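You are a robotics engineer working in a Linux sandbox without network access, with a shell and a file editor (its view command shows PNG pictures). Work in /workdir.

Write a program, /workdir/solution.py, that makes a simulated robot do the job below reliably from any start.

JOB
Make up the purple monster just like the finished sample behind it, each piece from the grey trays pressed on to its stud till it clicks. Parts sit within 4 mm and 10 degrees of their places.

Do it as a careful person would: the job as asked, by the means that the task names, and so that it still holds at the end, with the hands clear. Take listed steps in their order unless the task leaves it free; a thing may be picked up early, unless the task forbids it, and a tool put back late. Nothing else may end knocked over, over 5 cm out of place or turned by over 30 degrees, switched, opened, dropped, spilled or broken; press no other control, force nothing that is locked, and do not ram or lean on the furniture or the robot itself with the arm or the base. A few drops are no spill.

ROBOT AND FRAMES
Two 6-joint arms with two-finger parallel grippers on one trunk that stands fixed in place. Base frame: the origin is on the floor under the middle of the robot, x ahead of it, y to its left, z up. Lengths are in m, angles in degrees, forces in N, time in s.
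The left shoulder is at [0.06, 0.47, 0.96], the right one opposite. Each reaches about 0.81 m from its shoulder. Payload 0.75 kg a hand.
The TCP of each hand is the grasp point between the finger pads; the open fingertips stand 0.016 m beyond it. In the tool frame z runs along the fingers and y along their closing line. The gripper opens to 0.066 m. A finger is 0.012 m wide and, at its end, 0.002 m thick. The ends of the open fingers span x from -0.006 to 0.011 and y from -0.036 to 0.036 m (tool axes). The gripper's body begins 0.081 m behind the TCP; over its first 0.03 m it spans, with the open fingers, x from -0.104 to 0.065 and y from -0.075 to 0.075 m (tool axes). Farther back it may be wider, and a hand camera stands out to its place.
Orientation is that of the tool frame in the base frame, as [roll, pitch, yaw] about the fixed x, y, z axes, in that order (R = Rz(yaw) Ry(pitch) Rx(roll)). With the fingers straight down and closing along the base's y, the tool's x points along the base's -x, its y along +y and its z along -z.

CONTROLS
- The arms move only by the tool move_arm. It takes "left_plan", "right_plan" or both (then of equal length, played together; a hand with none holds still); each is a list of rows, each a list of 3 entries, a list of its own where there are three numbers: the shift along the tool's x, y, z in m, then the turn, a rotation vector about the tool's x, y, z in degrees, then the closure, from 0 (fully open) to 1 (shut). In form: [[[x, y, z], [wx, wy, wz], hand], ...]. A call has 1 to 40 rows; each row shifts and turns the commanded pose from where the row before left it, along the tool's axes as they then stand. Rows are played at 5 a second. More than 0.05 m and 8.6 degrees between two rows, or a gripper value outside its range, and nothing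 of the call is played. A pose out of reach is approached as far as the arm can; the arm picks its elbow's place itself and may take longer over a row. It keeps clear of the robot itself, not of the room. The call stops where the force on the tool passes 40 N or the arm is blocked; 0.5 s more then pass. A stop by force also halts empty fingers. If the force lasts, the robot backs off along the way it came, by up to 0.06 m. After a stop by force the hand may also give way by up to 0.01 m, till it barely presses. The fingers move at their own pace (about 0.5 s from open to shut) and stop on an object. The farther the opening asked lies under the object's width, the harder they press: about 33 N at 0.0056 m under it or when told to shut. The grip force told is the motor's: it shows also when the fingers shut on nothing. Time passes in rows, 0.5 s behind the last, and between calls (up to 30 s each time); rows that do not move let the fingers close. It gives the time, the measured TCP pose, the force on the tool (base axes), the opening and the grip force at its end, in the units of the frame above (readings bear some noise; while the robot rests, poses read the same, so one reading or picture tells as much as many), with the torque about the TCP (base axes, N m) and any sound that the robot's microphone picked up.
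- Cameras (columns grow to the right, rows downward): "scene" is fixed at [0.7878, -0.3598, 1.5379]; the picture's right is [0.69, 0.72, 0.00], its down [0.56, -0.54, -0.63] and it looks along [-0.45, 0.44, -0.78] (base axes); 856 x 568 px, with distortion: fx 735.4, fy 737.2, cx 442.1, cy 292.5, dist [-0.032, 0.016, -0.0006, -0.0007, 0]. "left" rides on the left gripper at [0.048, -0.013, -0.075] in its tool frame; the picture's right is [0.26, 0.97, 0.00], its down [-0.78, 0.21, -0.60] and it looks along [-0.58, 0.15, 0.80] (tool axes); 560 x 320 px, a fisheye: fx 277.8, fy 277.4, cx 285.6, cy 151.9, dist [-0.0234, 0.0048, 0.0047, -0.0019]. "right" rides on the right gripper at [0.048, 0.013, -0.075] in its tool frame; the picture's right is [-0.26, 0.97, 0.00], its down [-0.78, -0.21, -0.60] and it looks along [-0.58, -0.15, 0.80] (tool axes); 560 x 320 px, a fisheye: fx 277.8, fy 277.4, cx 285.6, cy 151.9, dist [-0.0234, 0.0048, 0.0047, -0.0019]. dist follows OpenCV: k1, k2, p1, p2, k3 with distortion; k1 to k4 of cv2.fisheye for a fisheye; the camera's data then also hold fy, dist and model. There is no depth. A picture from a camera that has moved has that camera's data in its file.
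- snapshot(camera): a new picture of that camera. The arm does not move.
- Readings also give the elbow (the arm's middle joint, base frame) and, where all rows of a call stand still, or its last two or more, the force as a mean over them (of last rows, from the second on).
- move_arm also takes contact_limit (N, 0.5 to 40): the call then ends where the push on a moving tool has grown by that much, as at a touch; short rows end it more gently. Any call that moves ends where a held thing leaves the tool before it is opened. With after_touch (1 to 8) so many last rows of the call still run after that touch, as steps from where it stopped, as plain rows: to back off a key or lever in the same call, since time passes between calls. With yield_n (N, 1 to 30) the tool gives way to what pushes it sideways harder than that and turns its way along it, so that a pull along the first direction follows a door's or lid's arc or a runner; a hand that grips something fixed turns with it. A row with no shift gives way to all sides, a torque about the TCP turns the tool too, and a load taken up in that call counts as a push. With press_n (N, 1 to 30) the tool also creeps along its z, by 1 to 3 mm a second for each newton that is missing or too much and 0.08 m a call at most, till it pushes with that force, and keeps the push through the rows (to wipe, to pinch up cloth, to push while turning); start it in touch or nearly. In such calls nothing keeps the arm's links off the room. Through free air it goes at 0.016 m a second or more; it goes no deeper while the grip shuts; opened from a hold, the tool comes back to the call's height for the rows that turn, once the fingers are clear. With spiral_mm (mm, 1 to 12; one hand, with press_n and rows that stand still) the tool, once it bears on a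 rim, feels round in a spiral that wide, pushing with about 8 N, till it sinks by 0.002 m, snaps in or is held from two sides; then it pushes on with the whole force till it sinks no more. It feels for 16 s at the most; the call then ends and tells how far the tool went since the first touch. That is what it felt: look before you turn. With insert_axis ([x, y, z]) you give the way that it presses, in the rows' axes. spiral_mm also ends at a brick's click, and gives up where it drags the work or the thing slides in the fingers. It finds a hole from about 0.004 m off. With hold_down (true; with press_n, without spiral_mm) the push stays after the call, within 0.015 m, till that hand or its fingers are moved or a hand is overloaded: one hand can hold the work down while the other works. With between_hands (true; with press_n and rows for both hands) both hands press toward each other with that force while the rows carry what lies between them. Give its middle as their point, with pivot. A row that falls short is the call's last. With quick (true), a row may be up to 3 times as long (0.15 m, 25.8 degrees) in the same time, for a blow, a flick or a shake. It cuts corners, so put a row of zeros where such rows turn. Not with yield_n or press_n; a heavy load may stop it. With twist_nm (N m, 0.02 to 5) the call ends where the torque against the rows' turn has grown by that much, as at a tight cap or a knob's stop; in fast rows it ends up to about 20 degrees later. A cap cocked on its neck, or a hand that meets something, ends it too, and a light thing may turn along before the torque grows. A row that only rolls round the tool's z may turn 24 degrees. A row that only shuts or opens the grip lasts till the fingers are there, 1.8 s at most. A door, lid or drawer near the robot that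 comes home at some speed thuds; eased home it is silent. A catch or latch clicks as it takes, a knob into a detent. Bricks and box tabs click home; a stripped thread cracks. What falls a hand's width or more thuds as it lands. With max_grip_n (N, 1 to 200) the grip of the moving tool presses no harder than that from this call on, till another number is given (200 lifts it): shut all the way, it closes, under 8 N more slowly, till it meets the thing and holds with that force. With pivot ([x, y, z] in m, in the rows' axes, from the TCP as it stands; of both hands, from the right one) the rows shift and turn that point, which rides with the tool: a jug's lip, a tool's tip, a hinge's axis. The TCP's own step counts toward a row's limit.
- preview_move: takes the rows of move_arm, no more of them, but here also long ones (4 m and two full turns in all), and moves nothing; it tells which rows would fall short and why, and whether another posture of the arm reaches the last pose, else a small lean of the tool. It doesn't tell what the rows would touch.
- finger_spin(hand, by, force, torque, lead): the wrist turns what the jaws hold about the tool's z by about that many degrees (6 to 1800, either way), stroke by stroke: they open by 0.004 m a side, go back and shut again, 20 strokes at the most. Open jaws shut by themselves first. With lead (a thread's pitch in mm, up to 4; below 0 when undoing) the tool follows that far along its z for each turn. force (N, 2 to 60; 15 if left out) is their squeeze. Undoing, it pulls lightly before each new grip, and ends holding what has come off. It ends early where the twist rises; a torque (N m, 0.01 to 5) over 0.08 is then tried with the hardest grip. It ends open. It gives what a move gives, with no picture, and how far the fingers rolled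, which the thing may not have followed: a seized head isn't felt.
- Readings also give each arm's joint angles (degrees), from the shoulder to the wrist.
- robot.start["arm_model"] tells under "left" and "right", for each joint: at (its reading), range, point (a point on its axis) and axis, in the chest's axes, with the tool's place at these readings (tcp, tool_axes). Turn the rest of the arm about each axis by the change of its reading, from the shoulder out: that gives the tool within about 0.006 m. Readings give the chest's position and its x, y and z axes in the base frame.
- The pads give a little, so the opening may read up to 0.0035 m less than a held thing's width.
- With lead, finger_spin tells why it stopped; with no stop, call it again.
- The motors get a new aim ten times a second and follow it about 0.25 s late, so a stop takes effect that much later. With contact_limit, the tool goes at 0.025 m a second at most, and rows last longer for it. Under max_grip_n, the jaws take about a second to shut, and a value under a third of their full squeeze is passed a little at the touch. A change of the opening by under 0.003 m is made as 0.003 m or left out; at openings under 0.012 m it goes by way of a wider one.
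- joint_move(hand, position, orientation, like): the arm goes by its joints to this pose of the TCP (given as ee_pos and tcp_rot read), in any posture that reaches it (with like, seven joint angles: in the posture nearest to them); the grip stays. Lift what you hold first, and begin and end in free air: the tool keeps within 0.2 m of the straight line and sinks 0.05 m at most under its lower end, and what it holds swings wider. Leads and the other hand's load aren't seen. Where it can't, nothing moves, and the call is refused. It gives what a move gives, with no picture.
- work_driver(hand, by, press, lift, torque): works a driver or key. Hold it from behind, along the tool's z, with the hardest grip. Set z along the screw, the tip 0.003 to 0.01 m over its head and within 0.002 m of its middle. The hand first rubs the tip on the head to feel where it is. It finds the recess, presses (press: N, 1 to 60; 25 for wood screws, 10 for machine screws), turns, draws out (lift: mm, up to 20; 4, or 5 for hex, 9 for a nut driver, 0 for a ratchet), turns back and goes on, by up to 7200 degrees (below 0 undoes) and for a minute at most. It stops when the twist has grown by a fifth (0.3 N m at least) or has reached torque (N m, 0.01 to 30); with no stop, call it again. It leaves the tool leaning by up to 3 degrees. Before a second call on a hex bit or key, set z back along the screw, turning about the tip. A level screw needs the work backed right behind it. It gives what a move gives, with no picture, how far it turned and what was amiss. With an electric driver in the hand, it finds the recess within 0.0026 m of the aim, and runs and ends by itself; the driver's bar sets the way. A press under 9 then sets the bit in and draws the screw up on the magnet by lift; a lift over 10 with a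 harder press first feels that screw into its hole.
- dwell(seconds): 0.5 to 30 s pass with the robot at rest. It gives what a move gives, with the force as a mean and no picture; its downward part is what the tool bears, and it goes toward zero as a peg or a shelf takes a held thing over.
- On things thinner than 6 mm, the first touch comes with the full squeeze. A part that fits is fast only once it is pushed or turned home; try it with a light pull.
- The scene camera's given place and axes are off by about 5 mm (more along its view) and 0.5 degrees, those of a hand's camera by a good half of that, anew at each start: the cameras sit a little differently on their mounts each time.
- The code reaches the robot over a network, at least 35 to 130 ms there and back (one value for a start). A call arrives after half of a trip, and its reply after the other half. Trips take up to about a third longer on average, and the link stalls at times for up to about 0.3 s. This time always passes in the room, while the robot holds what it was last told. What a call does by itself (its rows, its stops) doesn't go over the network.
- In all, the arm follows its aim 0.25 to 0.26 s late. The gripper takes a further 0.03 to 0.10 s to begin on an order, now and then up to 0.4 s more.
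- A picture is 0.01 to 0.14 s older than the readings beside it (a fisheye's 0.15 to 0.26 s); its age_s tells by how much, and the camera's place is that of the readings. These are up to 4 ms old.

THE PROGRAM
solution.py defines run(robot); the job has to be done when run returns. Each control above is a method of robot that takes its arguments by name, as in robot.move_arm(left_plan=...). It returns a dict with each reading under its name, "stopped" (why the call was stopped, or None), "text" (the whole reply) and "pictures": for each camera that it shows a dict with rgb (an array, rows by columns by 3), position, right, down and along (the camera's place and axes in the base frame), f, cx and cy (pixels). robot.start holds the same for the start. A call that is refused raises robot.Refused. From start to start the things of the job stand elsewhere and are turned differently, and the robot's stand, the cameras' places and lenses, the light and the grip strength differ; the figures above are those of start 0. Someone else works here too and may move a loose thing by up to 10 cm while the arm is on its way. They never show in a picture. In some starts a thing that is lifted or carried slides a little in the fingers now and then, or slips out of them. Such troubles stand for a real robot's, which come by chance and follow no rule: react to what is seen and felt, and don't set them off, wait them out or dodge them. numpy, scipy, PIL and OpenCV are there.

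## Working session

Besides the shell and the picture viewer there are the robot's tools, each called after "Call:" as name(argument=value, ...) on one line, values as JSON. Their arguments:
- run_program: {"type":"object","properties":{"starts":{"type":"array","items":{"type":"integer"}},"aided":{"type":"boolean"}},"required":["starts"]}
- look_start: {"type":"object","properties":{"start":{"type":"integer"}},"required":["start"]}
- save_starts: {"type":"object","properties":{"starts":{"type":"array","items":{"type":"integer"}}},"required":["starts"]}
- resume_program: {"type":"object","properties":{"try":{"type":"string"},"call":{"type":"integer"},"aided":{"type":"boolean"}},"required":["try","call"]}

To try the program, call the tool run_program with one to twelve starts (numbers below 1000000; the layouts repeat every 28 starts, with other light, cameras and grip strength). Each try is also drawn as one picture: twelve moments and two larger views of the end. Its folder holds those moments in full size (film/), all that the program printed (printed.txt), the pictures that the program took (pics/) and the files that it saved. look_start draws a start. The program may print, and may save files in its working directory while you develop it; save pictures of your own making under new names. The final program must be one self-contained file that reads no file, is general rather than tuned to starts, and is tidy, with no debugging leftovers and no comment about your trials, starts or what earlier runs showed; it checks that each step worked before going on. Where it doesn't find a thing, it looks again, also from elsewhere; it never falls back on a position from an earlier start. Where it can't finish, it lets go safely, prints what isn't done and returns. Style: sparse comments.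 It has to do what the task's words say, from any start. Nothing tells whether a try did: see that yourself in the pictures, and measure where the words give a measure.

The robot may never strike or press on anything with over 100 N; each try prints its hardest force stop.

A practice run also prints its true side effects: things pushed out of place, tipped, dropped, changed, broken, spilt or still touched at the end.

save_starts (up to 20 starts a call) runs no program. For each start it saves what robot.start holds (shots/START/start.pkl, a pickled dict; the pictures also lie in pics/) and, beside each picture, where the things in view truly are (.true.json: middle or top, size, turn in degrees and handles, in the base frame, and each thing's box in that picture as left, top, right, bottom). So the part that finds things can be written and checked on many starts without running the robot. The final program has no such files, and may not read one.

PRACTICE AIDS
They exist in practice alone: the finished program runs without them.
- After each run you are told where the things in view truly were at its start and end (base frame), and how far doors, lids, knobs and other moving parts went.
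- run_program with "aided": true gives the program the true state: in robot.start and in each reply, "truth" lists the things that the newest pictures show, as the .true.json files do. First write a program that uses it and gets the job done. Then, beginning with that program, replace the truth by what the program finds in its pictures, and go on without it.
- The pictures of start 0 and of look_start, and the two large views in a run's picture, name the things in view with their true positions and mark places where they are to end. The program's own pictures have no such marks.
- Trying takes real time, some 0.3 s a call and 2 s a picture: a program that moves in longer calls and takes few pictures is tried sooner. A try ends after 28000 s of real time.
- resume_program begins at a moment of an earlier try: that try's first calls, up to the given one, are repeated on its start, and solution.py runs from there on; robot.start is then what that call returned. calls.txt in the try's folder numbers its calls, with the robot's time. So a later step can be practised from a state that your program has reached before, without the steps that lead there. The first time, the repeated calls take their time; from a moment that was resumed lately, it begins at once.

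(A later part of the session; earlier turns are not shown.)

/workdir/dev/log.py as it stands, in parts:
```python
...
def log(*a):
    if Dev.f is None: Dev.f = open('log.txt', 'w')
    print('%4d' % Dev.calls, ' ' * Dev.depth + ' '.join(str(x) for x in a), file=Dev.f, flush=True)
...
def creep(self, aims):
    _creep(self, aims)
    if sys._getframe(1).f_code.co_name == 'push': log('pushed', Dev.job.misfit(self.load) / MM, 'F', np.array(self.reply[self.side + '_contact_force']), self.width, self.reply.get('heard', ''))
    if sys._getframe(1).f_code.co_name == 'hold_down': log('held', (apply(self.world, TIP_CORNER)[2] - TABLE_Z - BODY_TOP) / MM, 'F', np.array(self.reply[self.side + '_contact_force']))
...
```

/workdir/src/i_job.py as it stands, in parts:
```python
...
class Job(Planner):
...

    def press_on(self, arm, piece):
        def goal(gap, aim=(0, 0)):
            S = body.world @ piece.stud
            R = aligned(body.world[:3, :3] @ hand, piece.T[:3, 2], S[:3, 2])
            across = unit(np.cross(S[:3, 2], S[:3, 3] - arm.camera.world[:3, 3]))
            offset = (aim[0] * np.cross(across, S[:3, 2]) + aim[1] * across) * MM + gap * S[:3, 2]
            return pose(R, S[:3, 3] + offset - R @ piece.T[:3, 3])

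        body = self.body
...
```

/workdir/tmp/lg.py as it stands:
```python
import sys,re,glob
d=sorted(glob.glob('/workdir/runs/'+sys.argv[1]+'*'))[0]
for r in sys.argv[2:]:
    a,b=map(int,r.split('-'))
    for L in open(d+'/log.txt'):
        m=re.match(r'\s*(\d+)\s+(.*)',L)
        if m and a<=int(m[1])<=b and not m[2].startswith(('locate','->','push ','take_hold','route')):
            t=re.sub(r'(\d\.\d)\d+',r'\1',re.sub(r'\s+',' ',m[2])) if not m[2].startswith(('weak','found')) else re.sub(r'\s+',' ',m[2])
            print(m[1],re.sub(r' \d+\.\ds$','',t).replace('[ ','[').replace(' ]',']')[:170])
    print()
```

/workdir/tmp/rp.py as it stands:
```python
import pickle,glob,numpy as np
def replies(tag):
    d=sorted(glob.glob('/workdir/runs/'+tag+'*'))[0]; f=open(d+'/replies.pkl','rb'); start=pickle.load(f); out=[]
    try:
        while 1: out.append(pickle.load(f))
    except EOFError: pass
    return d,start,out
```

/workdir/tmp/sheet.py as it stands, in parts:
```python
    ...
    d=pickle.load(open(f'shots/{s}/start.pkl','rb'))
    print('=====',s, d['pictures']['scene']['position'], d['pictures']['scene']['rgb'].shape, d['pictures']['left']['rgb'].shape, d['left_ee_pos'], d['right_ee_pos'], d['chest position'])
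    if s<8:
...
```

View /workdir/tmp/z.png

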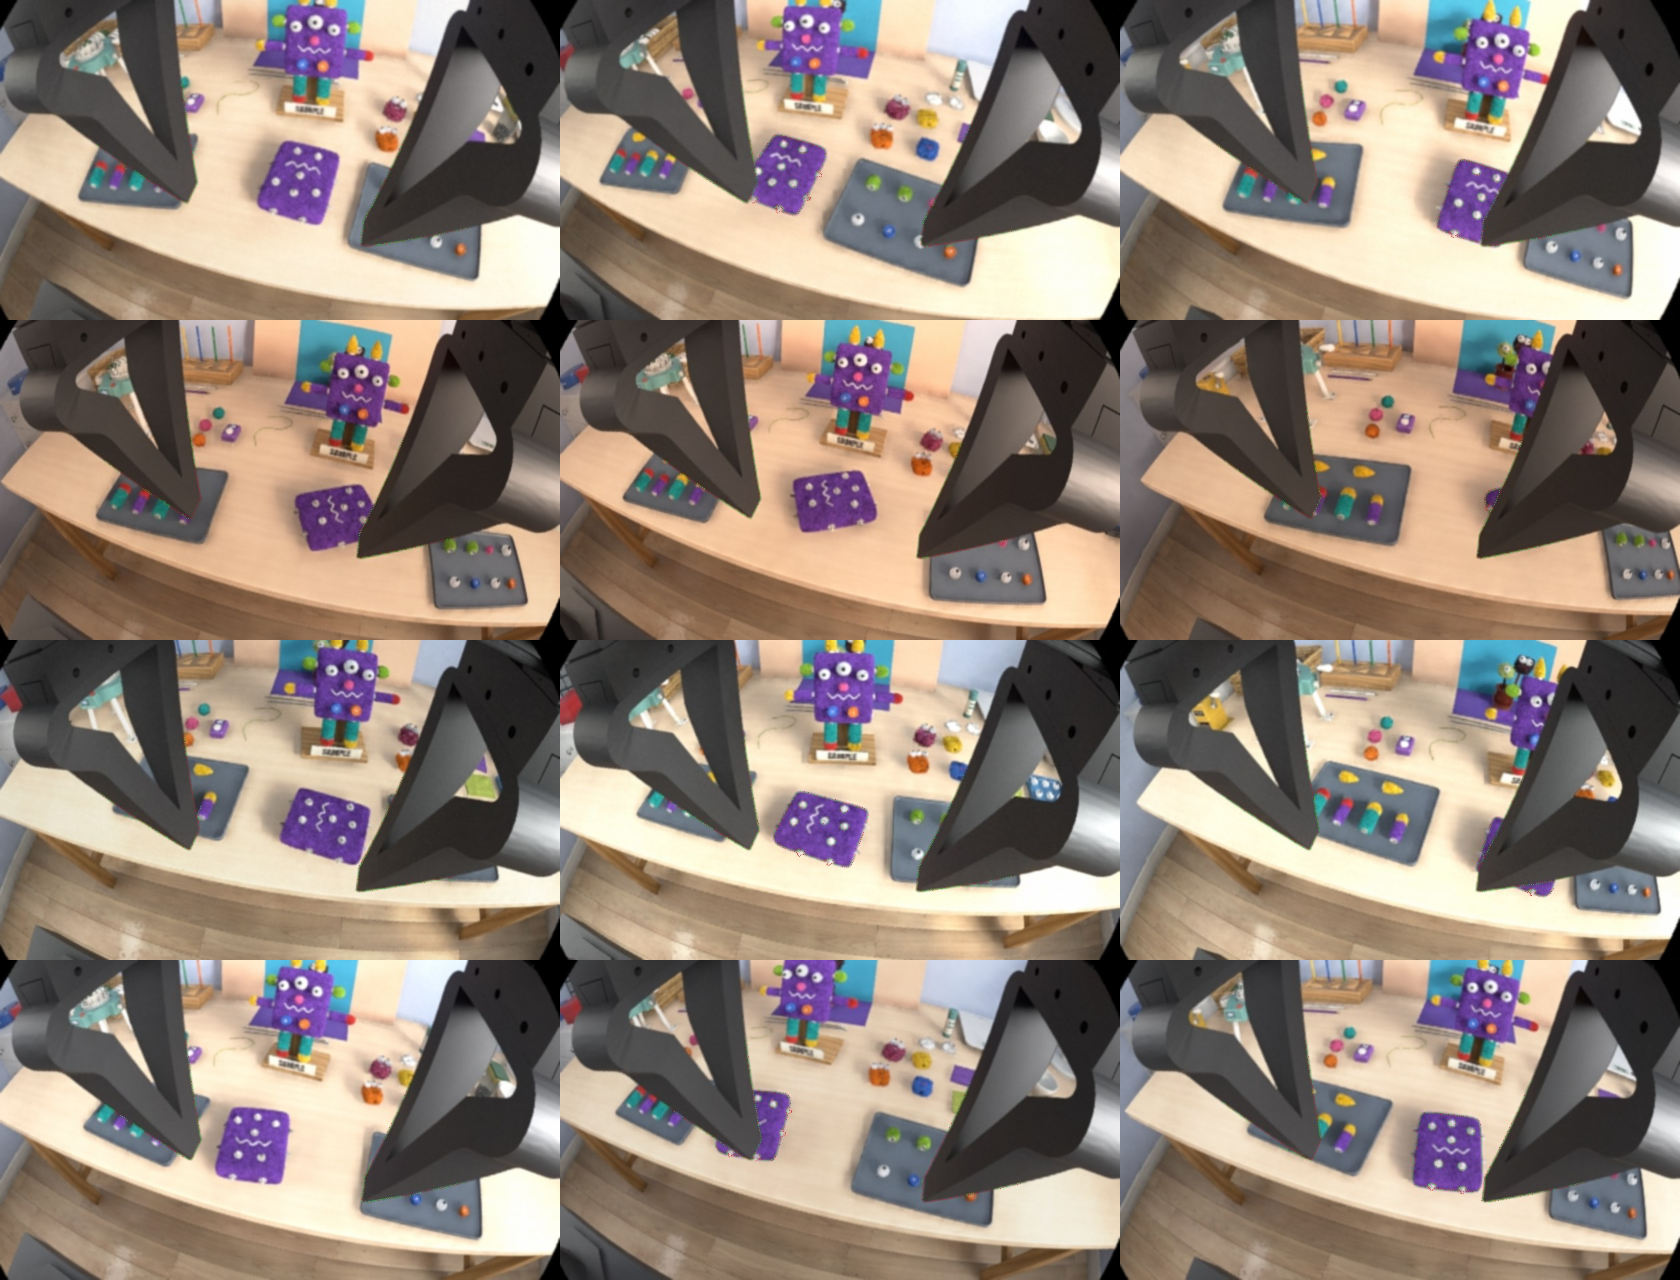

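```bash
cd /workdir/tmp; cat > fs.py <<'E'
import sys,re,glob
from rp import *
for d in sorted(glob.glob('/workdir/runs/'+sys.argv[1]+'*')):
    d,s,R=replies(d.split('/')[-1]); name=''; calls=[]
    for L in open(d+'/log.txt'):
        w=L.split()
        if w[1:2]==['press_on']: name=' '.join(w[2:])[:18]; held=None
        if w[1:2]==['held']: held=np.array(R[int(w[0])-1][2]['right_contact_force']); p0=np.array(R[int(w[0])-1][2]['right_ee_pos'])
        if w[1:2]==['push']: calls=[]; side=w[2]
        if w[1:2]==['pushed']: calls.append(int(w[0]))
        if (w[1:2]==['pushed'] and 'snap' in L or w[1:2]==['STOPPED']) and len(calls)>1 and (held is not None or len(sys.argv)>2):
            r=R[calls[-2]-1][2]; F=np.array(r[side+'_contact_force'])
            print(d[-7:],name.ljust(18),len(calls),'push',F.round().astype(int),*(['hold',held.round().astype(int),np.round(r['right_contact_force']).astype(int),'moved',(1000*(r['right_ee_pos']-p0)).round(1)] if held is not None else []))
E
python fs.py 021; python lg.py 021_start0 26-43 370-385
```

```text
_start0 left second ear    8 push [ 2 10  2] hold [ 1  0 29] [ 0  0 31] moved [-0.3  0.8  0. ]
_start0 left first horn    8 push [ 0 12  0] hold [ 0  0 30] [-3 -5 34] moved [-0.3 -0.4  0.2]
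_start0 left second horn   8 push [ 0 12  0] hold [ 2  3 31] [-4 -6 35] moved [ 0.2 -1.1  0. ]
_start0 left yellow-handed 7 push [-1 12  2] hold [ 0  1 30] [-3 -6 33] moved [-0.2 -0.9 -0.2]
_start0 left first ear     7 push [-5 14  3] hold [-1 -1 31] [-1 -1 30] moved [0.2 0.7 0. ]
_start0 left red-footed le 7 push [ 8  7 -6] hold [-2 -2 27] [-4 -8 33] moved [ 0.4  0.7 -0.1]
_start0 left yellow-footed 9 push [ 8 10 -5] hold [-3 -4 29] [-4 -8 34] moved [-0.3  0.3 -0.2]
_start0 left red-handed ar 8 push [ 4 10  1] hold [-3 -7 29] [ 0 -1 29] moved [ 1.1  0.3 -0.1]
_start2 left yellow-handed 6 push [-1 11  1] hold [-1 -2 30] [-2 -5 34] moved [ 0.1 -0.2 -0.1]
_start2 left first ear     6 push [-3 12  3] hold [-1 -2 29] [-3 -6 31] moved [ 0.3 -0.3 -0.1]
_start2 left first horn    7 push [-2 11  1] hold [-2  0 29] [-1 -3 33] moved [ 0.  -0.4 -0.1]
_start2 left second horn   8 push [ 0 14  2] hold [ 1  0 31] [-2 -6 35] moved [ 0.6 -0.8  0. ]
_start2 left red-handed ar 6 push [-2 10  1] hold [-3 -5 31] [-3 -6 33] moved [ 0.4 -0.1 -0.1]
_start2 left second ear    7 push [ 2 10  1] hold [-1 -1 26] [ 0 -1 29] moved [-0.1  0.5 -0.1]
_start2 left red-footed le 5 push [-5 10  1] hold [-2 -4 29] [-2 -5 32] moved [ 0.8 -0.8 -0.2]
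_start2 left yellow-footed 6 push [-9 13  2] hold [ 0  0 32] [-2 -3 33] moved [ 1.2 -0.8  0.1]
26 look 11 right <397 -30 969 h2 t1> tool 0.3 0.1 body 0.2 0.0
26 found: second ear 0.99 [0.97 0.43]
26 advance red-handed arm
26 present red-handed arm
26 station [red-handed arm second ear]
26 handle [<533 260 750 h9 t0> <525 251 750 h13 t0> <517 242 750 h17 t0> <509 233 750 h22 t0>]
30 look 12 left <531 265 854 h-171 t0> tool 1.8 0.3 body 0.2 -0.1
32 look 13 left <530 265 840 h-171 t0> tool 0.1 0.1 body 0.1 0.0
35 arrive [-0.1 -0.8 0.5] 2
41 look 14 left <433 148 862 h-121 t0> tool 1.0 0.3 body 0.2 -0.0
41 station [red-handed arm second ear]
41 TROUBLE no hand can take the red-handed arm
41 recover
43 advance red-handed arm
43 present red-handed arm
43 station [red-handed arm second ear]
43 TROUBLE no hand can take the red-handed arm
43 recover

370 pushed [-0.0 0.4 4.2] F [3.3 -1.3 -3.3] 0.0 
371 pushed [-0.4 0.6 2.8] F [2.2 1.1 -5.4] 0.0 
372 pushed [-0.2 0.2 2.5] F [5.4 1.8 -3.9] 0.0 
373 pushed [-0.4 0.6 2.3] F [6.7 3.6 -4.6] 0.0 
374 pushed [-0.4 0.3 2.2] F [9.7 1.9 -2.9] 0.0 
375 pushed [-0.5 0.8 1.9] F [7.8 7.4 -5.9] 0.0 
376 pushed [-0.6 0.9 1.5] F [11.1 7. -5.7] 0.0 
377 STOPPED stopped in row 4 (right hand): the force on the tool passed its limit at 45 N (the readings are from after the stop); the commanded pose is now the measured one
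377 TROUBLE the left arm stopped: stopped in row 4 (right hand): the force on the tool passed its limit at 45 N (the readings are from after the stop); the commanded pose is 
377 recover
385 advance yellow-footed leg
385 present yellow-footed leg
385 station [yellow-footed leg]
385 pick left yellow-footed leg [0.0 0]
```

```bash
cd /workdir && ls && wc -l src/*.py dev/*.py && ls tmp && cat build.py
```

```text
build.py
dev
old
pics
runs
shots
solution.py
src
start0
tmp
   279 src/a_geometry.py
   140 src/b_vision.py
   110 src/c_belief.py
   240 src/d_arm.py
   188 src/e_things.py
   193 src/f_sight.py
   143 src/g_world.py
   336 src/h_plan.py
   350 src/i_job.py
    89 dev/base.py
    11 dev/cal0.py
    18 dev/dbg.py
    19 dev/e1.py
    32 dev/e2.py
    38 dev/e3.py
     8 dev/e4.py
    22 dev/e5.py
    32 dev/e6.py
    20 dev/e7.py
    24 dev/e8.py
    37 dev/e9.py
    73 dev/exp.py
   108 dev/log.py
    77 dev/vis.py
  2587 total
a.txt
a1.py
a2.py
a3.py
a4.py
ba.py
bodyba.py
c1.pkl
c2.pkl
camerr.py
col.py
crop.py
dry.py
dry0.txt
dry1.txt
dry10.txt
dry11.txt
dry12.txt
dry13.txt
dry14.txt
dry15.txt
dry16.txt
dry17.txt
dry18.txt
dry19.txt
dry2.txt
dry20.txt
dry21.txt
dry22.txt
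dry23.txt
dry24.txt
dry25.txt
dry26.txt
dry27.txt
dry3.txt
dry4.txt
dry5.txt
dry6.txt
dry7.txt
dry8.txt
dry9.txt
dryA.log
dryB.log
ed.py
fing.py
fs.py
j1.py
j2.py
j3.py
j4.py
k1.py
l1.py
lay.py
lay0.pkl
lay1.pkl
lay10.pkl
lay11.pkl
lay12.pkl
lay13.pkl
lay14.pkl
lay15.pkl
lay16.pkl
lay17.pkl
lay18.pkl
lay19.pkl
lay2.pkl
lay20.pkl
lay21.pkl
lay22.pkl
lay23.pkl
lay24.pkl
lay25.pkl
lay26.pkl
lay27.pkl
lay3.pkl
lay4.pkl
lay5.pkl
lay6.pkl
lay7.pkl
lay8.pkl
lay9.pkl
lg.py
lib.py
mont.py
o2.txt
p4.py
plot.py
prof
replay.py
replib.py
rp.py
s1.py
sheet.py
sheet0.png
sheet12.png
sheet16.png
sheet20.png
sheet24.png
sheet4.png
sheet8.png
sm.py
sv.py
t1.py
t2.py
t3.py
t4.py
t5.py
top.py
vm.py
z.png
z.py
z1.png
import sys,glob
parts=sorted(glob.glob('/workdir/src/*.py'))+sys.argv[2:]
open(sys.argv[1],'w').write(''.join(open(p).read() for p in parts))
```

```bash
cd /workdir && cat src/i_job.py
```

```text
# ---------------------------------------------------------------- the job

# Each push aims the socket this far from home (mm) and leans on it with this force (N).
PUSHES = (3, 0), (1, 3), (0, 6), (0, 9), (0, 12), (0, 15), (0, 18), (0, 22), (0, 26)
# Where the socket is aimed in turn, along the line of sight and across it (mm).
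AIMS = (0, 0), (0, 0), (1.8, 0), (-1.8, 0), (0, 1.8), (0, -1.8)
HOLD_FORCE = 25


class Job(Planner):
    def __init__(self, robot):
        super().__init__(robot)
        self.held_down = None

    def travel(self, arm, goal, opening=None):
        if not arm.in_step:
            arm.jump(arm.q)
        opening = None if arm.load else opening
        path = self.way_to(arm, goal, max(arm.width, opening or 0))
        arm.follow(path, opening)
        if np.abs(arm.q - path[-1]).max() > 2.5 * DEG:
            arm.jump(path[-1])

    def park(self, arm):
        if not arm.parked:
            x = self.field.centre[0] - 0.07 if self.field else 0.26
            self.travel(arm, pose(DOWN, [x, 0.58 if arm is self.left else -0.45, 0.94 if self.field else 1.02]))
            arm.parked = True

    def view(self, arm, point, distance, askew=0):
        """Looks at a point from a distance; gives the picture, or None if the arm can't get there."""
        T = self.viewpoint(arm, point, distance, askew)
        if T is not None:
            self.park(arm.other)
            self.travel(arm, T, FULL_WIDTH)
            return self.look(arm)
        return None

    def nearer(self, point):
        return min(self.arms, key=lambda arm: norm(point - arm.shoulder) + 0.1 * bool(arm.load))

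    def scan(self, things, centre, reach, distance, offsets):
        """Looks around a point till these things are found, or the views are used up."""
        for offset in offsets:
            if any(thing.lost for thing in things):
                point = np.r_[centre[:2] + offset, TABLE_Z + 0.01]
                arm = self.nearer(point)
                view = self.view(arm, point, distance, -np.degrees(heading(point - arm.shoulder)))
                for thing in things:
                    if view and thing.lost:
                        self.spot(arm, view, thing, point, reach)

    def survey(self):
        """Finds the body, the sample and the trays, and learns how the arms and their cameras truly stand."""
        left, body = self.left, self.body
        self.park(self.right)
        for x, y in product((0.28, 0.2), (0.22, 0.1, 0.34, -0.02, 0.46)):
            if body.lost or self.sample.lost:
                self.travel(left, pose(DOWN, [x, y, 1.1]), FULL_WIDTH)
                view = self.look(left)
                if not body.lost or self.spot(left, view, body, np.array([x + 0.17, y, TABLE_Z]), 0.3):
                    if self.sample.lost and self.spot(left, view, self.sample, body.middle + 0.16 * EX, 0.17):
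                        self.read_sample(left, view)
        if body.lost or self.sample.lost:
            raise Trouble('the body or the sample was not found')
        views = {left: ((0.28, -45), (0.22, 0), (0.28, 45)), self.right: ((0.3, 0), (0.21, 15))}
        loose = sorted(self.pieces, key=lambda piece: piece.kind == 'big eye')
        for arm, tray, side in zip(self.arms, self.trays, (1, -1)):
            for distance, askew in views[arm]:
                self.view(arm, body.middle, distance, askew)
            for offset in (0.32, 0.22, 0.42, 0.52):
                if tray.lost:
                    self.scan([tray], body.middle + [-0.04, side * offset, 0], 0.2, 0.42, [(0, 0)])
            if tray.lost:
                raise Trouble('a tray was not found')
            self.scan(loose, tray.middle, 0.15, 0.34, [(0, 0)])
        for tray in self.trays[::-1]:
            self.scan(loose, tray.middle, 0.17, 0.3, [(0, 0.06), (0, -0.06)])
        self.fence()

    def find(self, thing):
        """Looks for a missing thing where it last was, then around there, then all over the table."""
        around = [(0, 0)] + [0.11 * level(a)[:2] for a in np.arange(6) * 60 * DEG]
        distance = 0.24 if isinstance(thing, Piece) else 0.36
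        if thing.known:
            self.scan([thing], thing.middle, 0.15, distance, around)
        everywhere = [(x, y) for x in (0, 0.13, -0.08) for y in np.arange(-0.48, 0.5, 0.16)]
        self.scan([thing], self.field.centre, 0.17, distance + 0.06, everywhere)
        if thing.lost:
            raise Trouble(f'the {thing.name} was not found')

    def take_hold(self, arm, thing, grasp, opening, widths):
        """Comes down on a thing, looking as it goes, and shuts the fingers; grasp() gives the hand's pose."""
        self.park(arm.other)
        self.travel(arm, backed(grasp(), 0.055 if isinstance(thing, Piece) else 0.035), opening)
        self.look(arm, thing)
        arm.move(backed(grasp(), 0.022))
        self.look(arm, thing)
        G = grasp()
        arm.move(backed(G, 0.006), step=0.01)
        if arm.arrive(G, G[:3, 3] - backed(G, 1)[:3, 3], tolerance=1.2 * MM, tries=3) < 4 * MM:
            arm.play([], 0, still=3)
            if widths[0] < arm.width < widths[1]:
                thing.hang_on(arm)
                arm.load, arm.clicked, thing.false_places = thing, False, []
                return
            arm.play([], opening, still=3)
        thing.doubt(10, 5)
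        raise Trouble(f'the fingers missed the {thing.name}')

    def let_go(self, arm):
        """Eases off, opens a little and draws back."""
        thing = arm.load
        arm.play([arm.q + arm.lead(arm.q, 0)], still=1)
        thing.hang_on(None)
        arm.load = None
        if thing is self.body:
            W = thing.world
            thing.put(pose(turn(EZ * heading(W[:3, 0])), [*W[:2, 3], TABLE_Z]), spread(6 * EZ, 3 * (EX + EY)))
        elif arm.clicked:
            self.body.take_on(thing)
        else:
            thing.loosen(spread(2, 1))
        arm.play([], arm.width + 10 * MM, still=3)
        arm.wobble.loosen(spread(0.3, 0.7))
        arm.move(backed(arm.world, 0.045), step=0.012)

    def pick(self, arm, piece, grasp):
        widths = piece.width - 4.5 * MM, piece.width + 1.5 * MM
        self.take_hold(arm, piece, lambda: piece.grasp(piece.world, *grasp), piece.width + 13 * MM, widths)
        piece.loosen(spread(np.array([3, 1, 3]), np.array([0.4, 2, 0.4])))
        piece.tie(np.array([np.zeros(3), 2 * piece.anchor]), [EY, EY], 0, 0.15 * MM, arm)
        arm.move(backed(arm.world, 0.04), step=0.012)
        self.look(arm)

    def set_down(self, arm, piece):
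        T = self.stopover(arm, piece, partial(self.placing, arm, piece, piece.T))[1]
        if T is None:
            raise Trouble(f'there is no place for the {piece.name}')
        rest = T @ piece.T
        self.park(arm.other)
        self.travel(arm, backed(T, 0.035))
        self.look(arm)
        R = aligned(T[:3, :3], piece.T[:3, 2], rest[:3, 2])
        T = pose(R, rest[:3, 3] - R @ piece.T[:3, 3])
        arm.move(shifted(T, 0.006 * EZ), step=0.01)
        arm.arrive(shifted(T, -1 * MM * EZ), -EZ, tolerance=3 * MM, tries=2)
        self.let_go(arm)
        self.look(arm)

    def present(self, piece):
        """Slides and turns the body, by a pin of its face, till the piece's side lies handy."""
        side = [p for p in self.pieces if p is not piece and not p.fixed and p.stud[:3, 2] @ piece.stud[:3, 2] > 0.9]
        for _ in range(5):
            goal = self.station([piece] + side)
            if goal is None:
                return
            path = self.track(goal)
            held, count = self.handle(path)
            self.take_hold(self.left, self.body, lambda: self.body.world @ held, 0.02, (3 * MM, 8 * MM))
            held = inverse(self.body.T)
            self.left.move(*[shifted(W @ held, 1 * MM * EZ) for W in path[:count]], step=0.015)
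            self.let_go(self.left)
            self.look(self.left)
            if self.body.lost:
                self.find(self.body)
        raise Trouble('the body does not come to lie right')

    def hold_down(self, piece, left_poses):
        """Presses the body on the table with the right hand's shut fingertips."""
        arm, body = self.right, self.body
        T = self.holding(piece, body.world, left_poses)[1]
        if T is None:
            raise Trouble('the right hand cannot hold the body')
        held = inverse(body.world) @ T
        self.travel(arm, backed(T, 0.04), 0.016)
        self.look(arm, body)
        arm.move(shifted(body.world @ held, 0.012 * EZ), step=0.01, opening=0)
        arm.arrive(shifted(body.world @ held, 0.004 * EZ), -EZ, TIP_CORNER, tolerance=1.5 * MM, tries=2)
        self.held_down = arm.aim
        touch, give = arm.aim + arm.rates(arm.q, -EZ) * 0.005, arm.give(-EZ, TIP_CORNER)
        arm.creep([touch + give * force for force in np.linspace(0, HOLD_FORCE, 9)])
        body.doubt(1, 1)
        if apply(arm.world, TIP_CORNER)[2] < TABLE_Z + BODY_TOP - 0.015:
            raise Trouble('the right hand missed the body')

    def release(self):
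        arm, aim, self.held_down = self.right, self.held_down, None
        if aim is not None:
            arm.play(np.linspace(arm.aim, aim, 5)[1:], still=1)
            arm.move(backed(arm.world, 0.04))
            self.body.doubt(1, 1)

    def push(self, arm, piece):
        """Pushes harder step by step; tells whether the piece clicked home."""
        axis = (self.body.world @ piece.stud)[:3, 2]
        start, away = arm.aim, self.misfit(piece)[2]
        rate, give = arm.rates(arm.q, -axis), arm.give(-axis, piece.T[:3, 3])
        for gap, force in PUSHES:
            aim = start + rate * (away - gap * MM) + give * force
            arm.creep([(arm.aim + aim) / 2, aim])
            self.check_load(arm)
            if arm.clicked:
                return True
            if force >= 6 and self.misfit(piece)[2] > 5.2 * MM:
                break
        arm.creep(np.linspace(arm.aim, start - rate * 4 * MM, 5)[1:])
        return arm.clicked

    def press_on(self, arm, piece):
        def goal(gap, aim=(0, 0)):
            S = body.world @ piece.stud
            R = aligned(body.world[:3, :3] @ hand, piece.T[:3, 2], S[:3, 2])
            across = unit(np.cross(S[:3, 2], S[:3, 3] - arm.camera.world[:3, 3]))
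            offset = (aim[0] * np.cross(across, S[:3, 2]) + aim[1] * across) * MM + gap * S[:3, 2]
            return pose(R, S[:3, 3] + offset - R @ piece.T[:3, 3])

        body = self.body
        T = self.placing(arm, piece, piece.T)[1]
        if T is None:
            raise Trouble(f'the {piece.name} sits badly in the hand')
        hand, axis = body.world[:3, :3].T @ T[:3, :3], (body.world @ piece.stud)[:3, 2]
        self.travel(arm, before_stud(T, axis))
        self.look(arm, body)
        if not piece.on_top:
            self.hold_down(piece, (goal(0), arm.world))
        arm.move(shifted(goal(0.014), 0.004 * EZ), step=0.012)
        for aim in AIMS:
            self.look(arm, body)
            for _ in range(3):
                arm.arrive(goal(0.009, aim), -axis, piece.T[:3, 3])
                self.look(arm, body)
                off = apply(arm.world, piece.T[:3, 3]) - apply(goal(0.009, aim), piece.T[:3, 3])
                if norm(np.cross(off, axis)) < 0.9 * MM:
                    break
            clicked = self.push(arm, piece)
            body.doubt(1.5, 1.5)
            if clicked:
                return self.confirm(arm, piece)
            piece.doubt(2, 1)
        raise Trouble(f'the {piece.name} does not go on')

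    def confirm(self, arm, piece):
        self.let_go(arm)
        self.release()
        self.look(arm)

    def recover(self):
        """Brings both hands into free air, whatever they were doing."""
        for arm in self.arms:
            with suppress(Trouble):
                arm.play([], still=2)
                self.check_load(arm)
            with suppress(Trouble):
                if arm.load is self.body or (arm.load and arm.clicked):
                    self.let_go(arm)
                elif arm.load and not self.body.missing and norm(self.misfit(arm.load)) < 0.012:
                    arm.move(shifted(arm.world, 0.012 * (self.body.world @ arm.load.stud)[:3, 2]), step=0.004)
        with suppress(Trouble):
            self.release()
        for arm in self.arms:
            with suppress(Trouble):
                if arm.world[2, 3] < TABLE_Z + 0.09:
                    arm.move(backed(arm.world, 0.04), step=0.012)

    def advance(self, piece):
        """Takes a piece one stage on: on to its stud, or to where the other hand can reach it."""
        for thing in [self.body] + self.trays:
            if thing.lost:
                self.find(thing)
        for arm in self.arms:
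            if arm.load:
                self.set_down(arm, arm.load)
        if piece.lost:
            self.find(piece)
        if piece.has_clicked and norm(self.misfit(piece)) < 4 * MM:
            return self.body.take_on(piece)
        if not piece.on_top:
            self.present(piece)
        arm, grasp, direct = self.route(piece)
        self.pick(arm, piece, grasp)
        if direct:
            self.press_on(arm, piece)
        else:
            self.set_down(arm, piece)

    def attempt(self, step, *arguments):
        """Runs a step and tells whether it went through; after trouble both hands are in free air."""
        try:
            step(*arguments)
        except Trouble as trouble:
            print(f'Trouble: {trouble}.')
            self.recover()
            return False
        return True

    def inspect(self):
        """Looks the monster over; a piece that does not show on its stud has to be found and put on again."""
        unseen = {piece for piece in self.pieces if piece.fixed}
        for distance, askew in (0.2, 0), (0.17, 50), (0.17, -50), (0.25, 0):
            if self.body.lost:
                self.find(self.body)
            if unseen and self.view(self.left, self.body.middle, distance, askew):
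                unseen -= {piece for piece in self.seen & unseen if norm(self.misfit(piece)) < 3 * MM}
        for piece in unseen:
            piece.drop()

    def sides(self):
        """One arm's side, the horns, the other side and the legs, so that the body turns one way."""
        def rank(piece):
            x, y, _ = piece.stud[:3, 2].round()
            return {(first, 0): 0, (0, 1): 1, (-first, 0): 2, (0, -1): 3}[x, y], piece.kind == 'ear'

        first = 1 if self.body.world[1, 0] > 0 else -1
        return sorted((piece for piece in self.pieces if not piece.on_top), key=rank)

    def put_on(self, pieces):
        for _ in range(3):
            for piece in pieces:
                for _ in range(7):
                    if not piece.fixed:
                        self.attempt(self.advance, piece)
            if self.attempt(self.inspect) and all(piece.fixed for piece in pieces):
                return

    def work(self):
        if any(self.attempt(self.survey) for _ in range(3)):
            self.put_on(self.sides())
            self.put_on([piece for piece in self.pieces if piece.on_top])

    def finish(self):
        """Puts down whatever is still held and takes both hands away."""
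        self.recover()
        for arm in self.arms:
            for _ in range(2):
                if arm.load:
                    self.attempt(self.set_down, arm, arm.load)
            any(self.attempt(self.park, arm) for _ in range(2))


def run(robot):
    job = Job(robot)
    try:
        job.work()
    finally:
        job.finish()
    left_over = [piece.name for piece in job.pieces if not piece.fixed]
    print('Not done: ' + ', '.join(left_over) if left_over else 'All pieces are on.')
```

```bash
cd /workdir && cat src/h_plan.py
```

```text
# ---------------------------------------------------------------- planning

NO_WAY = np.inf, None
TILTS = np.array([0, 10, 20, -15, 30, 37, -30, 45, 52, -45]) * DEG
TIP_CORNER = FINGERTIP[1]
first_item = itemgetter(0)


def backed(T, distance):
    """The pose drawn back between straight up and along the fingers."""
    return shifted(T, distance * unit(EZ - T[:3, 2]))


def before_stud(T, axis):
    return backed(shifted(T, 0.02 * axis), 0.05 - 0.025 * abs(axis[2]))


def over(value, limit, scale):
    return (max(value - limit, 0) / scale) ** 2


def strain(q):
    _, _, elbow, forearm, pitch, roll = np.degrees(q)
    return over(45, elbow, 18) + over(abs(forearm), 0, 90) + over(25, pitch, 15) + (roll / 170) ** 4


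def slant(T):
    return over(np.arccos(np.clip(-T[2, 2], -1, 1)), 0, 25 * DEG) * (2 if T[2, 0] > 0 else 1)


def crowding(gap, wanted=8 * MM):
    return over(wanted, gap, 3 * MM) if gap > -2 * MM else np.inf


def cheapest(costs, points, count):
    """The indices of the cheapest points that do not lie close together."""
    costs, chosen = np.array(costs), []
    while len(chosen) < count and np.isfinite(costs).any():
        chosen.append(costs.argmin())
        costs[norm(points - points[chosen[-1]]) < 0.022] = np.inf
    return chosen


class Room:
    """What one arm has to keep clear of, with its fingers open so far and its load."""

    def __init__(self, arm, width, *balls, load=None):
        self.arm, self.balls, self.load = arm, np.concatenate(balls), load
        fingers = [(solid, offset, 0 if solid.colours else 4 * MM) for solid, offset in hand_parts(width)]
        self.parts = fingers + [(solid, np.zeros(3), 5 * MM) for solid in HOUSING]

    def clearance(self, q):
        T, links = self.arm.posture(q)
        balls = moved(inverse(T), self.balls)
        gaps = [gap_between(links, self.balls[self.balls[:, 2] + self.balls[:, 3] > links[:, 2].min() - 0.09])]
        for solid, offset, margin in self.parts:
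            gaps.append((solid.outside(balls[:, :3] - offset) - balls[:, 3]).min(initial=1.0) - margin)
            gaps.append(apply(T, solid.points + offset)[:, 2].min() - TABLE_Z + 6 * MM - 3 * margin)
        if self.load is not None:
            gaps.append(gap_between(self.load, balls))
        return min(gaps)

    def cost(self, poses, wanted=8 * MM):
        worst = 0
        for T in poses:
            q = self.arm.solve(T)
            if q is None:
                return np.inf
            worst = max(worst, strain(q) + crowding(self.clearance(q), wanted))
        return worst

    def choose(self, options, bound=np.inf, wanted=8 * MM, patience=999):
        """The cheapest of options (cost so far, poses that the hand passes, what to return)."""
        best = bound, None
        for k, (cost, poses, label) in enumerate(sorted(options, key=first_item)):
            if cost + 0.03 >= best[0] or (k > patience and best[0] < 10):
                break
            cost += self.cost(poses, wanted)
            if cost < best[0]:
                best = cost, label
        return NO_WAY if best[1] is None else best


class Planner(World):
    """Chooses views, grasps, places and ways."""

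    def way_to(self, arm, goal, width):
        """Readings along a free way to a pose."""
        load = moved(arm.load.T, arm.load.balls) if arm.load else None
        room = Room(arm, width, self.obstacles(), arm.other.balls(arm.other.q, arm.other.width), load=load)
        start, end = arm.world, arm.reach(goal)
        wanted = min(0.015, room.clearance(arm.q), room.clearance(end)) - 1 * MM
        best = min(wanted, 0) - 3 * MM, None
        for pull, height in product((0, 0.05, 0.12, 0.2), (0, 0.09, 0.13, 0.19, 0.28)):
            vias = [shifted(T, EZ * max(TABLE_Z + height - T[2, 3], 0) - pull * level(heading(T[:3, 3] - arm.shoulder)))
                    for T in (start, goal)]
            stops = [arm.q] + [arm.solve(T, 5 * DEG) for T in vias] + [end]
            if any(q is None for q in stops):
                continue
            path = []
            for a, b in zip(stops, stops[1:]):
                count = int(np.max(np.abs(b - a) / DEG / [2.5, 3, 4, 6, 6, 7]) + 0.9)
                path += list(np.linspace(a, b, count + 1)[1:]) + [b]
            gap = 1.0
            for q in path:
                gap = min(gap, room.clearance(q))
                if gap <= best[0]:
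                    break
            else:
                best = gap, path
            if best[0] >= wanted:
                break
        if best[1] is None:
            raise Trouble(f'no free way for the {arm.side} arm')
        return best[1]

    def viewpoint(self, arm, point, distance, askew):
        lens = arm.camera.T[:3, 3]
        line = unit(np.array([-0.25 if arm.load else -0.35, -6 * lens[1], 0.93]))
        options = []
        for tilt, spin in product(range(0, 61, 10), range(-90, 91, 15)):
            R = lean(heading(point - arm.shoulder) + spin * DEG, tilt * DEG)
            T = pose(R, point - R @ (lens + distance * line))
            options.append(((tilt / 30) ** 2 + ((spin - askew) / 25) ** 2, [T], T))
        return Room(arm, FULL_WIDTH, self.obstacles()).choose(options, wanted=0.025)[1]

    def grasps(self, arm, piece, T):
        """For each way in which the piece at T can sit in the hand: cost, direction and tilt of the best grasp."""
        room = Room(arm, piece.width + 12 * MM, self.obstacles(piece))
        if abs(T[2, 2]) < 0.97:
            groups = heading(T[:3, 2]) + np.array([[0], [np.pi]])
        else:
            groups = [heading(T[:3, 3] - arm.shoulder) + wrap(np.arange(18) * 20 * DEG)]
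        found = []
        for tilt, directions in product(TILTS, groups):
            poses = [piece.grasp(T, direction, tilt) for direction in directions]
            cost, direction = room.choose([(slant(G) + 0.1 * abs(d - directions[0]), (G, backed(G, 0.06)), d)
                                           for d, G in zip(directions, poses)])
            if direction is not None:
                found.append((cost, direction, tilt))
        return sorted(found)

    def placing(self, arm, piece, held, rest=None, bound=np.inf):
        """The best pose of the hand to bring a held piece on to its stud, or to rest at a pose."""
        if rest is None:
            target, balls = self.body.world @ piece.stud, [moved(self.body.world, self.body.core)]
            balls += [self.obstacles(self.body, piece)] + [moved(p.world, p.balls) for p in self.pieces if p.fixed]
            if not piece.on_top and (arm is self.right or held[0, 2] > 0):
                return NO_WAY
        else:
            target, balls = rest, [self.obstacles(piece)]
        axis, options = target[:3, 2], []
        first = aligned(lean(heading(target[:3, 3] - arm.shoulder), 0), held[:3, 2], axis)
        if abs(axis[2]) < 0.9:
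            first = turn(axis * swing(axis, first[:, 2], -EZ)) @ first
        for spin in wrap(np.arange(24) * 15 * DEG):
            R = turn(axis * spin) @ first
            T = pose(R, target[:3, 3] - R @ held[:3, 3])
            if R[2, 2] < -0.5 and abs(R[2, 1]) < 0.3:
                options.append((slant(T) + 0.1 * abs(spin), (T, before_stud(T, axis * (rest is None))), T))
        cost, T = Room(arm, piece.width + 8 * MM, *balls).choose(options, bound)
        if T is not None and rest is None and not piece.on_top and slant(T) > 0.1:
            cost += 2 * slant(T) + over(self.holding(piece, self.body.world, (T, before_stud(T, axis)))[0], 4, 2)
        return (cost, T) if cost < bound else NO_WAY

    def carry(self, arm, piece, T, grasps, rest=None, bound=np.inf):
        """The cheapest of these grasps for taking the piece from T to its stud, or to rest."""
        best = bound, None
        for cost, *grasp in grasps:
            if cost < best[0]:
                cost += self.placing(arm, piece, inverse(piece.grasp(T, *grasp)) @ T, rest, best[0] - cost)[0]
                best = min(best, (cost, grasp), key=first_item)
        return NO_WAY if best[1] is None else best

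    def free_spots(self, arm, piece):
        """A few free places for a piece that both this arm and the left one reach, with their costs."""
        X = corners(range(150, 700, 15), range(-450, 750, 15), [1000 * TRAY_Z])
        X = X[self.field.outside(X) < -0.03]
        X[:, 2] = self.ground(X)
        balls = self.obstacles(piece)
        gaps = (cdist(X + 0.01 * EZ, balls[:, :3]) - balls[:, 3]).min(1) - piece.anchor[2]
        costs = np.array([over(0.035, gap, 0.012) + 1.5 * (x[2] < TRAY_Z) + 2 * norm(x - piece.middle)
                          + sum(over(norm((x - a.shoulder)[:2]), 0.53, 0.06) for a in (arm, self.left))
                          for x, gap in zip(X, gaps)])
        return [(costs[k] / 3, X[k]) for k in cheapest(np.where(gaps > 0.012, costs, np.inf), X, 4)]

    def rests(self, arm, piece):
        """Poses to set a piece down in, with their costs: as it goes on, or else turned half way there."""
        lying = [(0 if not piece.on_top else 12, R) for R in piece.tilted(90, 8)]
        postures = [(0, np.eye(3))] + lying if piece.on_top else lying
        return sorted(((cost + more, piece.resting(R, X)) for cost, X in self.free_spots(arm, piece)
                       for more, R in postures), key=first_item)

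    def stopover(self, arm, piece, bring, bound=np.inf):
        """The best rest from which the left hand goes on; bring(rest, bound) gives a cost and a way to get there."""
        best = bound, None
        for cost, rest in self.rests(arm, piece):
            more, way = bring(rest, best[0] - cost)
            if way is not None:
                grasps = self.grasps(self.left, piece, rest)
                further = 15 * (1 + (arm is self.left)) + (grasps[0][0] if grasps else 60)
                cost += more + min(self.carry(self.left, piece, rest, grasps)[0], further)
                best = min(best, (cost, way), key=first_item)
        return NO_WAY if best[1] is None else best

    def route(self, piece):
        """Which hand takes the piece and how, and whether it can put it straight on."""
        T = piece.world
        grasps = {arm: self.grasps(arm, piece, T) for arm in self.arms}
        routes = [(*self.carry(arm, piece, T, grasps[arm]), arm, True) for arm in self.arms]
        for arm in self.arms:
            bound = min(route[0] for route in routes) - 2.5
            if bound > 0 and grasps[arm]:
                cost, grasp = self.stopover(arm, piece, partial(self.carry, arm, piece, T, grasps[arm]), bound)
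                routes.append((cost + 2.5, grasp, arm, False))
        _, grasp, arm, direct = min(routes, key=first_item)
        if grasp is None:
            raise Trouble(f'no hand can take the {piece.name}')
        return arm, grasp, direct

    def holding(self, piece, W, left_poses, bound=np.inf):
        """How the right hand best presses the body down at W while the left pushes a piece on: cost and pose."""
        arm, stud, options = self.right, piece.stud, []
        balls = [self.left.balls(q, piece.width + 8 * MM) for q in map(self.left.solve, left_poses) if q is not None]
        pins = np.array([spot.centre for spot in self.body.spots.values()])
        for point in corners(range(-36, 37, 12), range(-48, 49, 12), [1000 * BODY_TOP]):
            aside, _, along = apply(inverse(stud), point)[[1, 0, 2]]
            X = apply(W, point)
            if norm(pins - point).min() > 0.015 and abs(aside) < 0.03 and along < -0.045 and self.field.outside(X) < 0:
                for tilt, spin in product((30, 38, 45, 52, 58), (0, -20, 20)):
                    R = lean(heading(X - arm.shoulder) + spin * DEG, tilt * DEG)
                    T = pose(R, X - R @ TIP_CORNER)
                    cost = (aside / 0.02) ** 2 + over(tilt, 30, 20) + (spin / 50) ** 2
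                    if norm(apply(T, -0.2 * EZ) - arm.shoulder) < 0.6:
                        options.append((cost, (T, backed(T, 0.04)), T))
        balls = np.concatenate(balls + [self.obstacles(self.body), self.outline(W, self.body.core)])
        balls = balls[(balls[:, :3] - W[:3, 3]) @ unit(W[:3, 3] - arm.shoulder) < 0.1]
        return Room(arm, 0, balls).choose(options, bound, patience=40)

    def outline(self, W, balls):
        """These spheres of the body and those of the pieces on it, were it to lie at W."""
        return moved(W, np.concatenate([balls] + [moved(p.stud, p.balls) for p in self.pieces if p.fixed]))

    def station_cost(self, pieces, W, bound=np.inf):
        """How well two hands can put these pieces on with the body at W."""
        room = Room(self.left, pieces[0].width + 8 * MM, self.obstacles(self.body), self.outline(W, self.body.core))
        worst = 0
        for piece in pieces:
            S = W @ piece.stud
            T = piece.grasp(S, heading(S[:3, 2]), 0)
            poses = T, before_stud(T, S[:3, 2])
            cost = room.cost(poses)
            worst = max(worst, cost + (self.holding(piece, W, poses, bound - cost)[0] if max(cost, worst) < bound else 0))
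        return worst

    def station(self, pieces):
        """Where the body should lie for these pieces of one side; None if it lies well enough."""
        def rough_cost(W):
            side = abs(wrap(heading(W[:3, :3] @ axis) - 90 * DEG))
            stretch = norm((apply(W, holds) - self.right.shoulder)[:, :2]).max()
            return (crowding(gap_between(moved(W, balls), standing), 0.01) + over(side, 15 * DEG, 30 * DEG)
                    + over(self.field.outside(W[:3, 3]), -0.055, 0.01)
                    + over(stretch, 0.65, 0.06) + over(stretch, 0.745, 0.01))

        now, axis, standing = self.body.world, pieces[0].stud[:3, 2], self.obstacles(self.body)
        holds = [apply(piece.stud, -0.1 * EZ) for piece in pieces]
        coming = [moved(p.stud @ pose(p=gap * EZ), p.balls) for p in pieces for gap in (0, 0.012)]
        balls = self.outline(pose(), np.concatenate([self.body.balls] + coming))
        places = corners(range(200, 650, 10), range(-200, 600, 10), [1000 * TABLE_Z])
        places = places[(self.field.outside(places) < -0.03) & np.all([t.beyond(places) > 0.06 for t in self.trays], 0)]
        options = []
        for facing in range(30, 151, 15):
            poses = [pose(turn(EZ * (facing * DEG - heading(axis))), X) for X in places]
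            costs = [rough_cost(W) + 3 * norm(W[:3, 3] - now[:3, 3]) for W in poses]
            options += [(costs[k], poses[k]) for k in cheapest(costs, places, 5)]
        best = rough_cost(now) - 2.5, None
        best = best[0] + (self.station_cost(pieces, now) if best[0] < 30 else np.inf), None
        for cost, W in sorted(options, key=first_item):
            if cost + 1 < best[0]:
                farther = shifted(W, 5 * MM * level(heading(W[:3, 3] - self.right.shoulder)))
                best = min(best, (cost + self.station_cost(pieces, farther, best[0] - cost), W), key=first_item)
        if best[0] < np.inf:
            return best[1]
        if len(pieces) == 1:
            raise Trouble('there is no room to work on the body')
        return self.station(pieces[:1])

    def track(self, goal):
        """Poses of the body along the freest way to a goal: it slides to a place, turns there and slides on."""
        def line(a, b):
            return list(np.linspace(a, b, int(np.max(np.abs(b - a) / [0.01, 0.01, 5 * DEG])) + 2)[1:])

        def cost(path):
            gaps = [gap_between(moved(W, balls), standing) for W in path]
            return sum(0.03 + 0.1 * over(6 * MM, gap, 2.5 * MM) + over(-2 * MM, gap, 1 * MM) for gap in gaps)

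        now, standing, balls = self.body.world, self.obstacles(self.body), self.outline(pose(), self.body.balls)
        first = heading(now[:3, 0])
        spin = wrap(heading(goal[:3, 0]) - first)
        X = goal[:3, 3] + corners(range(-60, 61, 10), range(-100, 101, 10), [20])
        X = X[self.field.outside(X) < -0.035]
        roomy = X[np.argsort(norm(X - goal[:3, 3]) / 8 - (cdist(X, standing[:, :3]) - standing[:, 3]).min(1))[:3]]
        paths = []
        for last in (first + spin, first + spin - np.sign(spin) * 2 * np.pi):
            a, b = np.r_[now[:2, 3], first], np.r_[goal[:2, 3], last]
            for via in [now[:2, 3], goal[:2, 3], *roomy[:, :2]]:
                c, d = np.r_[via, first], np.r_[via, last]
                paths += [line(a, c) + line(c, d) + line(d, b), line(a, c) + line(c, b)]
        return min(([pose(turn(EZ * yaw), [x, y, TABLE_Z]) for x, y, yaw in path] for path in paths), key=cost)

    def handle(self, path):
        """How the left hand best takes the body by a pin of its face, in the body's frame, and how far it gets."""
        arm, now = self.left, self.body.world
        room, best = Room(arm, 0.02, self.obstacles(self.body)), (np.inf, None, 0)
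        free = [p.stud[:3, 3] for p in self.pieces if p.on_top and not p.fixed]
        if not free:
            raise Trouble('the body has no pin left to move it by')
        pin = min(free, key=norm)
        on_body = Room(arm, 0.02, self.obstacles(self.body), self.outline(now, np.zeros((0, 4))))
        for tilt, direction in product((0, 12, 24), np.arange(18) * 20):
            held = pinch(pin + EZ * 5 * MM, pin[2] + 1.5 * MM, direction * DEG, tilt * DEG)
            cost, done = on_body.cost([now @ held, backed(now @ held, 0.035)]), 0
            q = arm.solve(now @ held)
            for k in [*range(0, len(path) - 1, 3), len(path) - 1] if cost + tilt / 12 < best[0] else []:
                more, before, q = room.cost([path[k] @ held]), q, arm.solve(path[k] @ held)
                if more > 12 or np.abs(q - before).max() > 1:
                    break
                cost, done = max(cost, more), k + 1
            cost += tilt / 12 + (8 + 20 * (1 - done / len(path))) * (done < len(path))
            if done and cost < best[0]:
                best = cost, held, done
        if best[1] is None:
            raise Trouble('the body cannot be taken hold of')
        return best[1:]
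```

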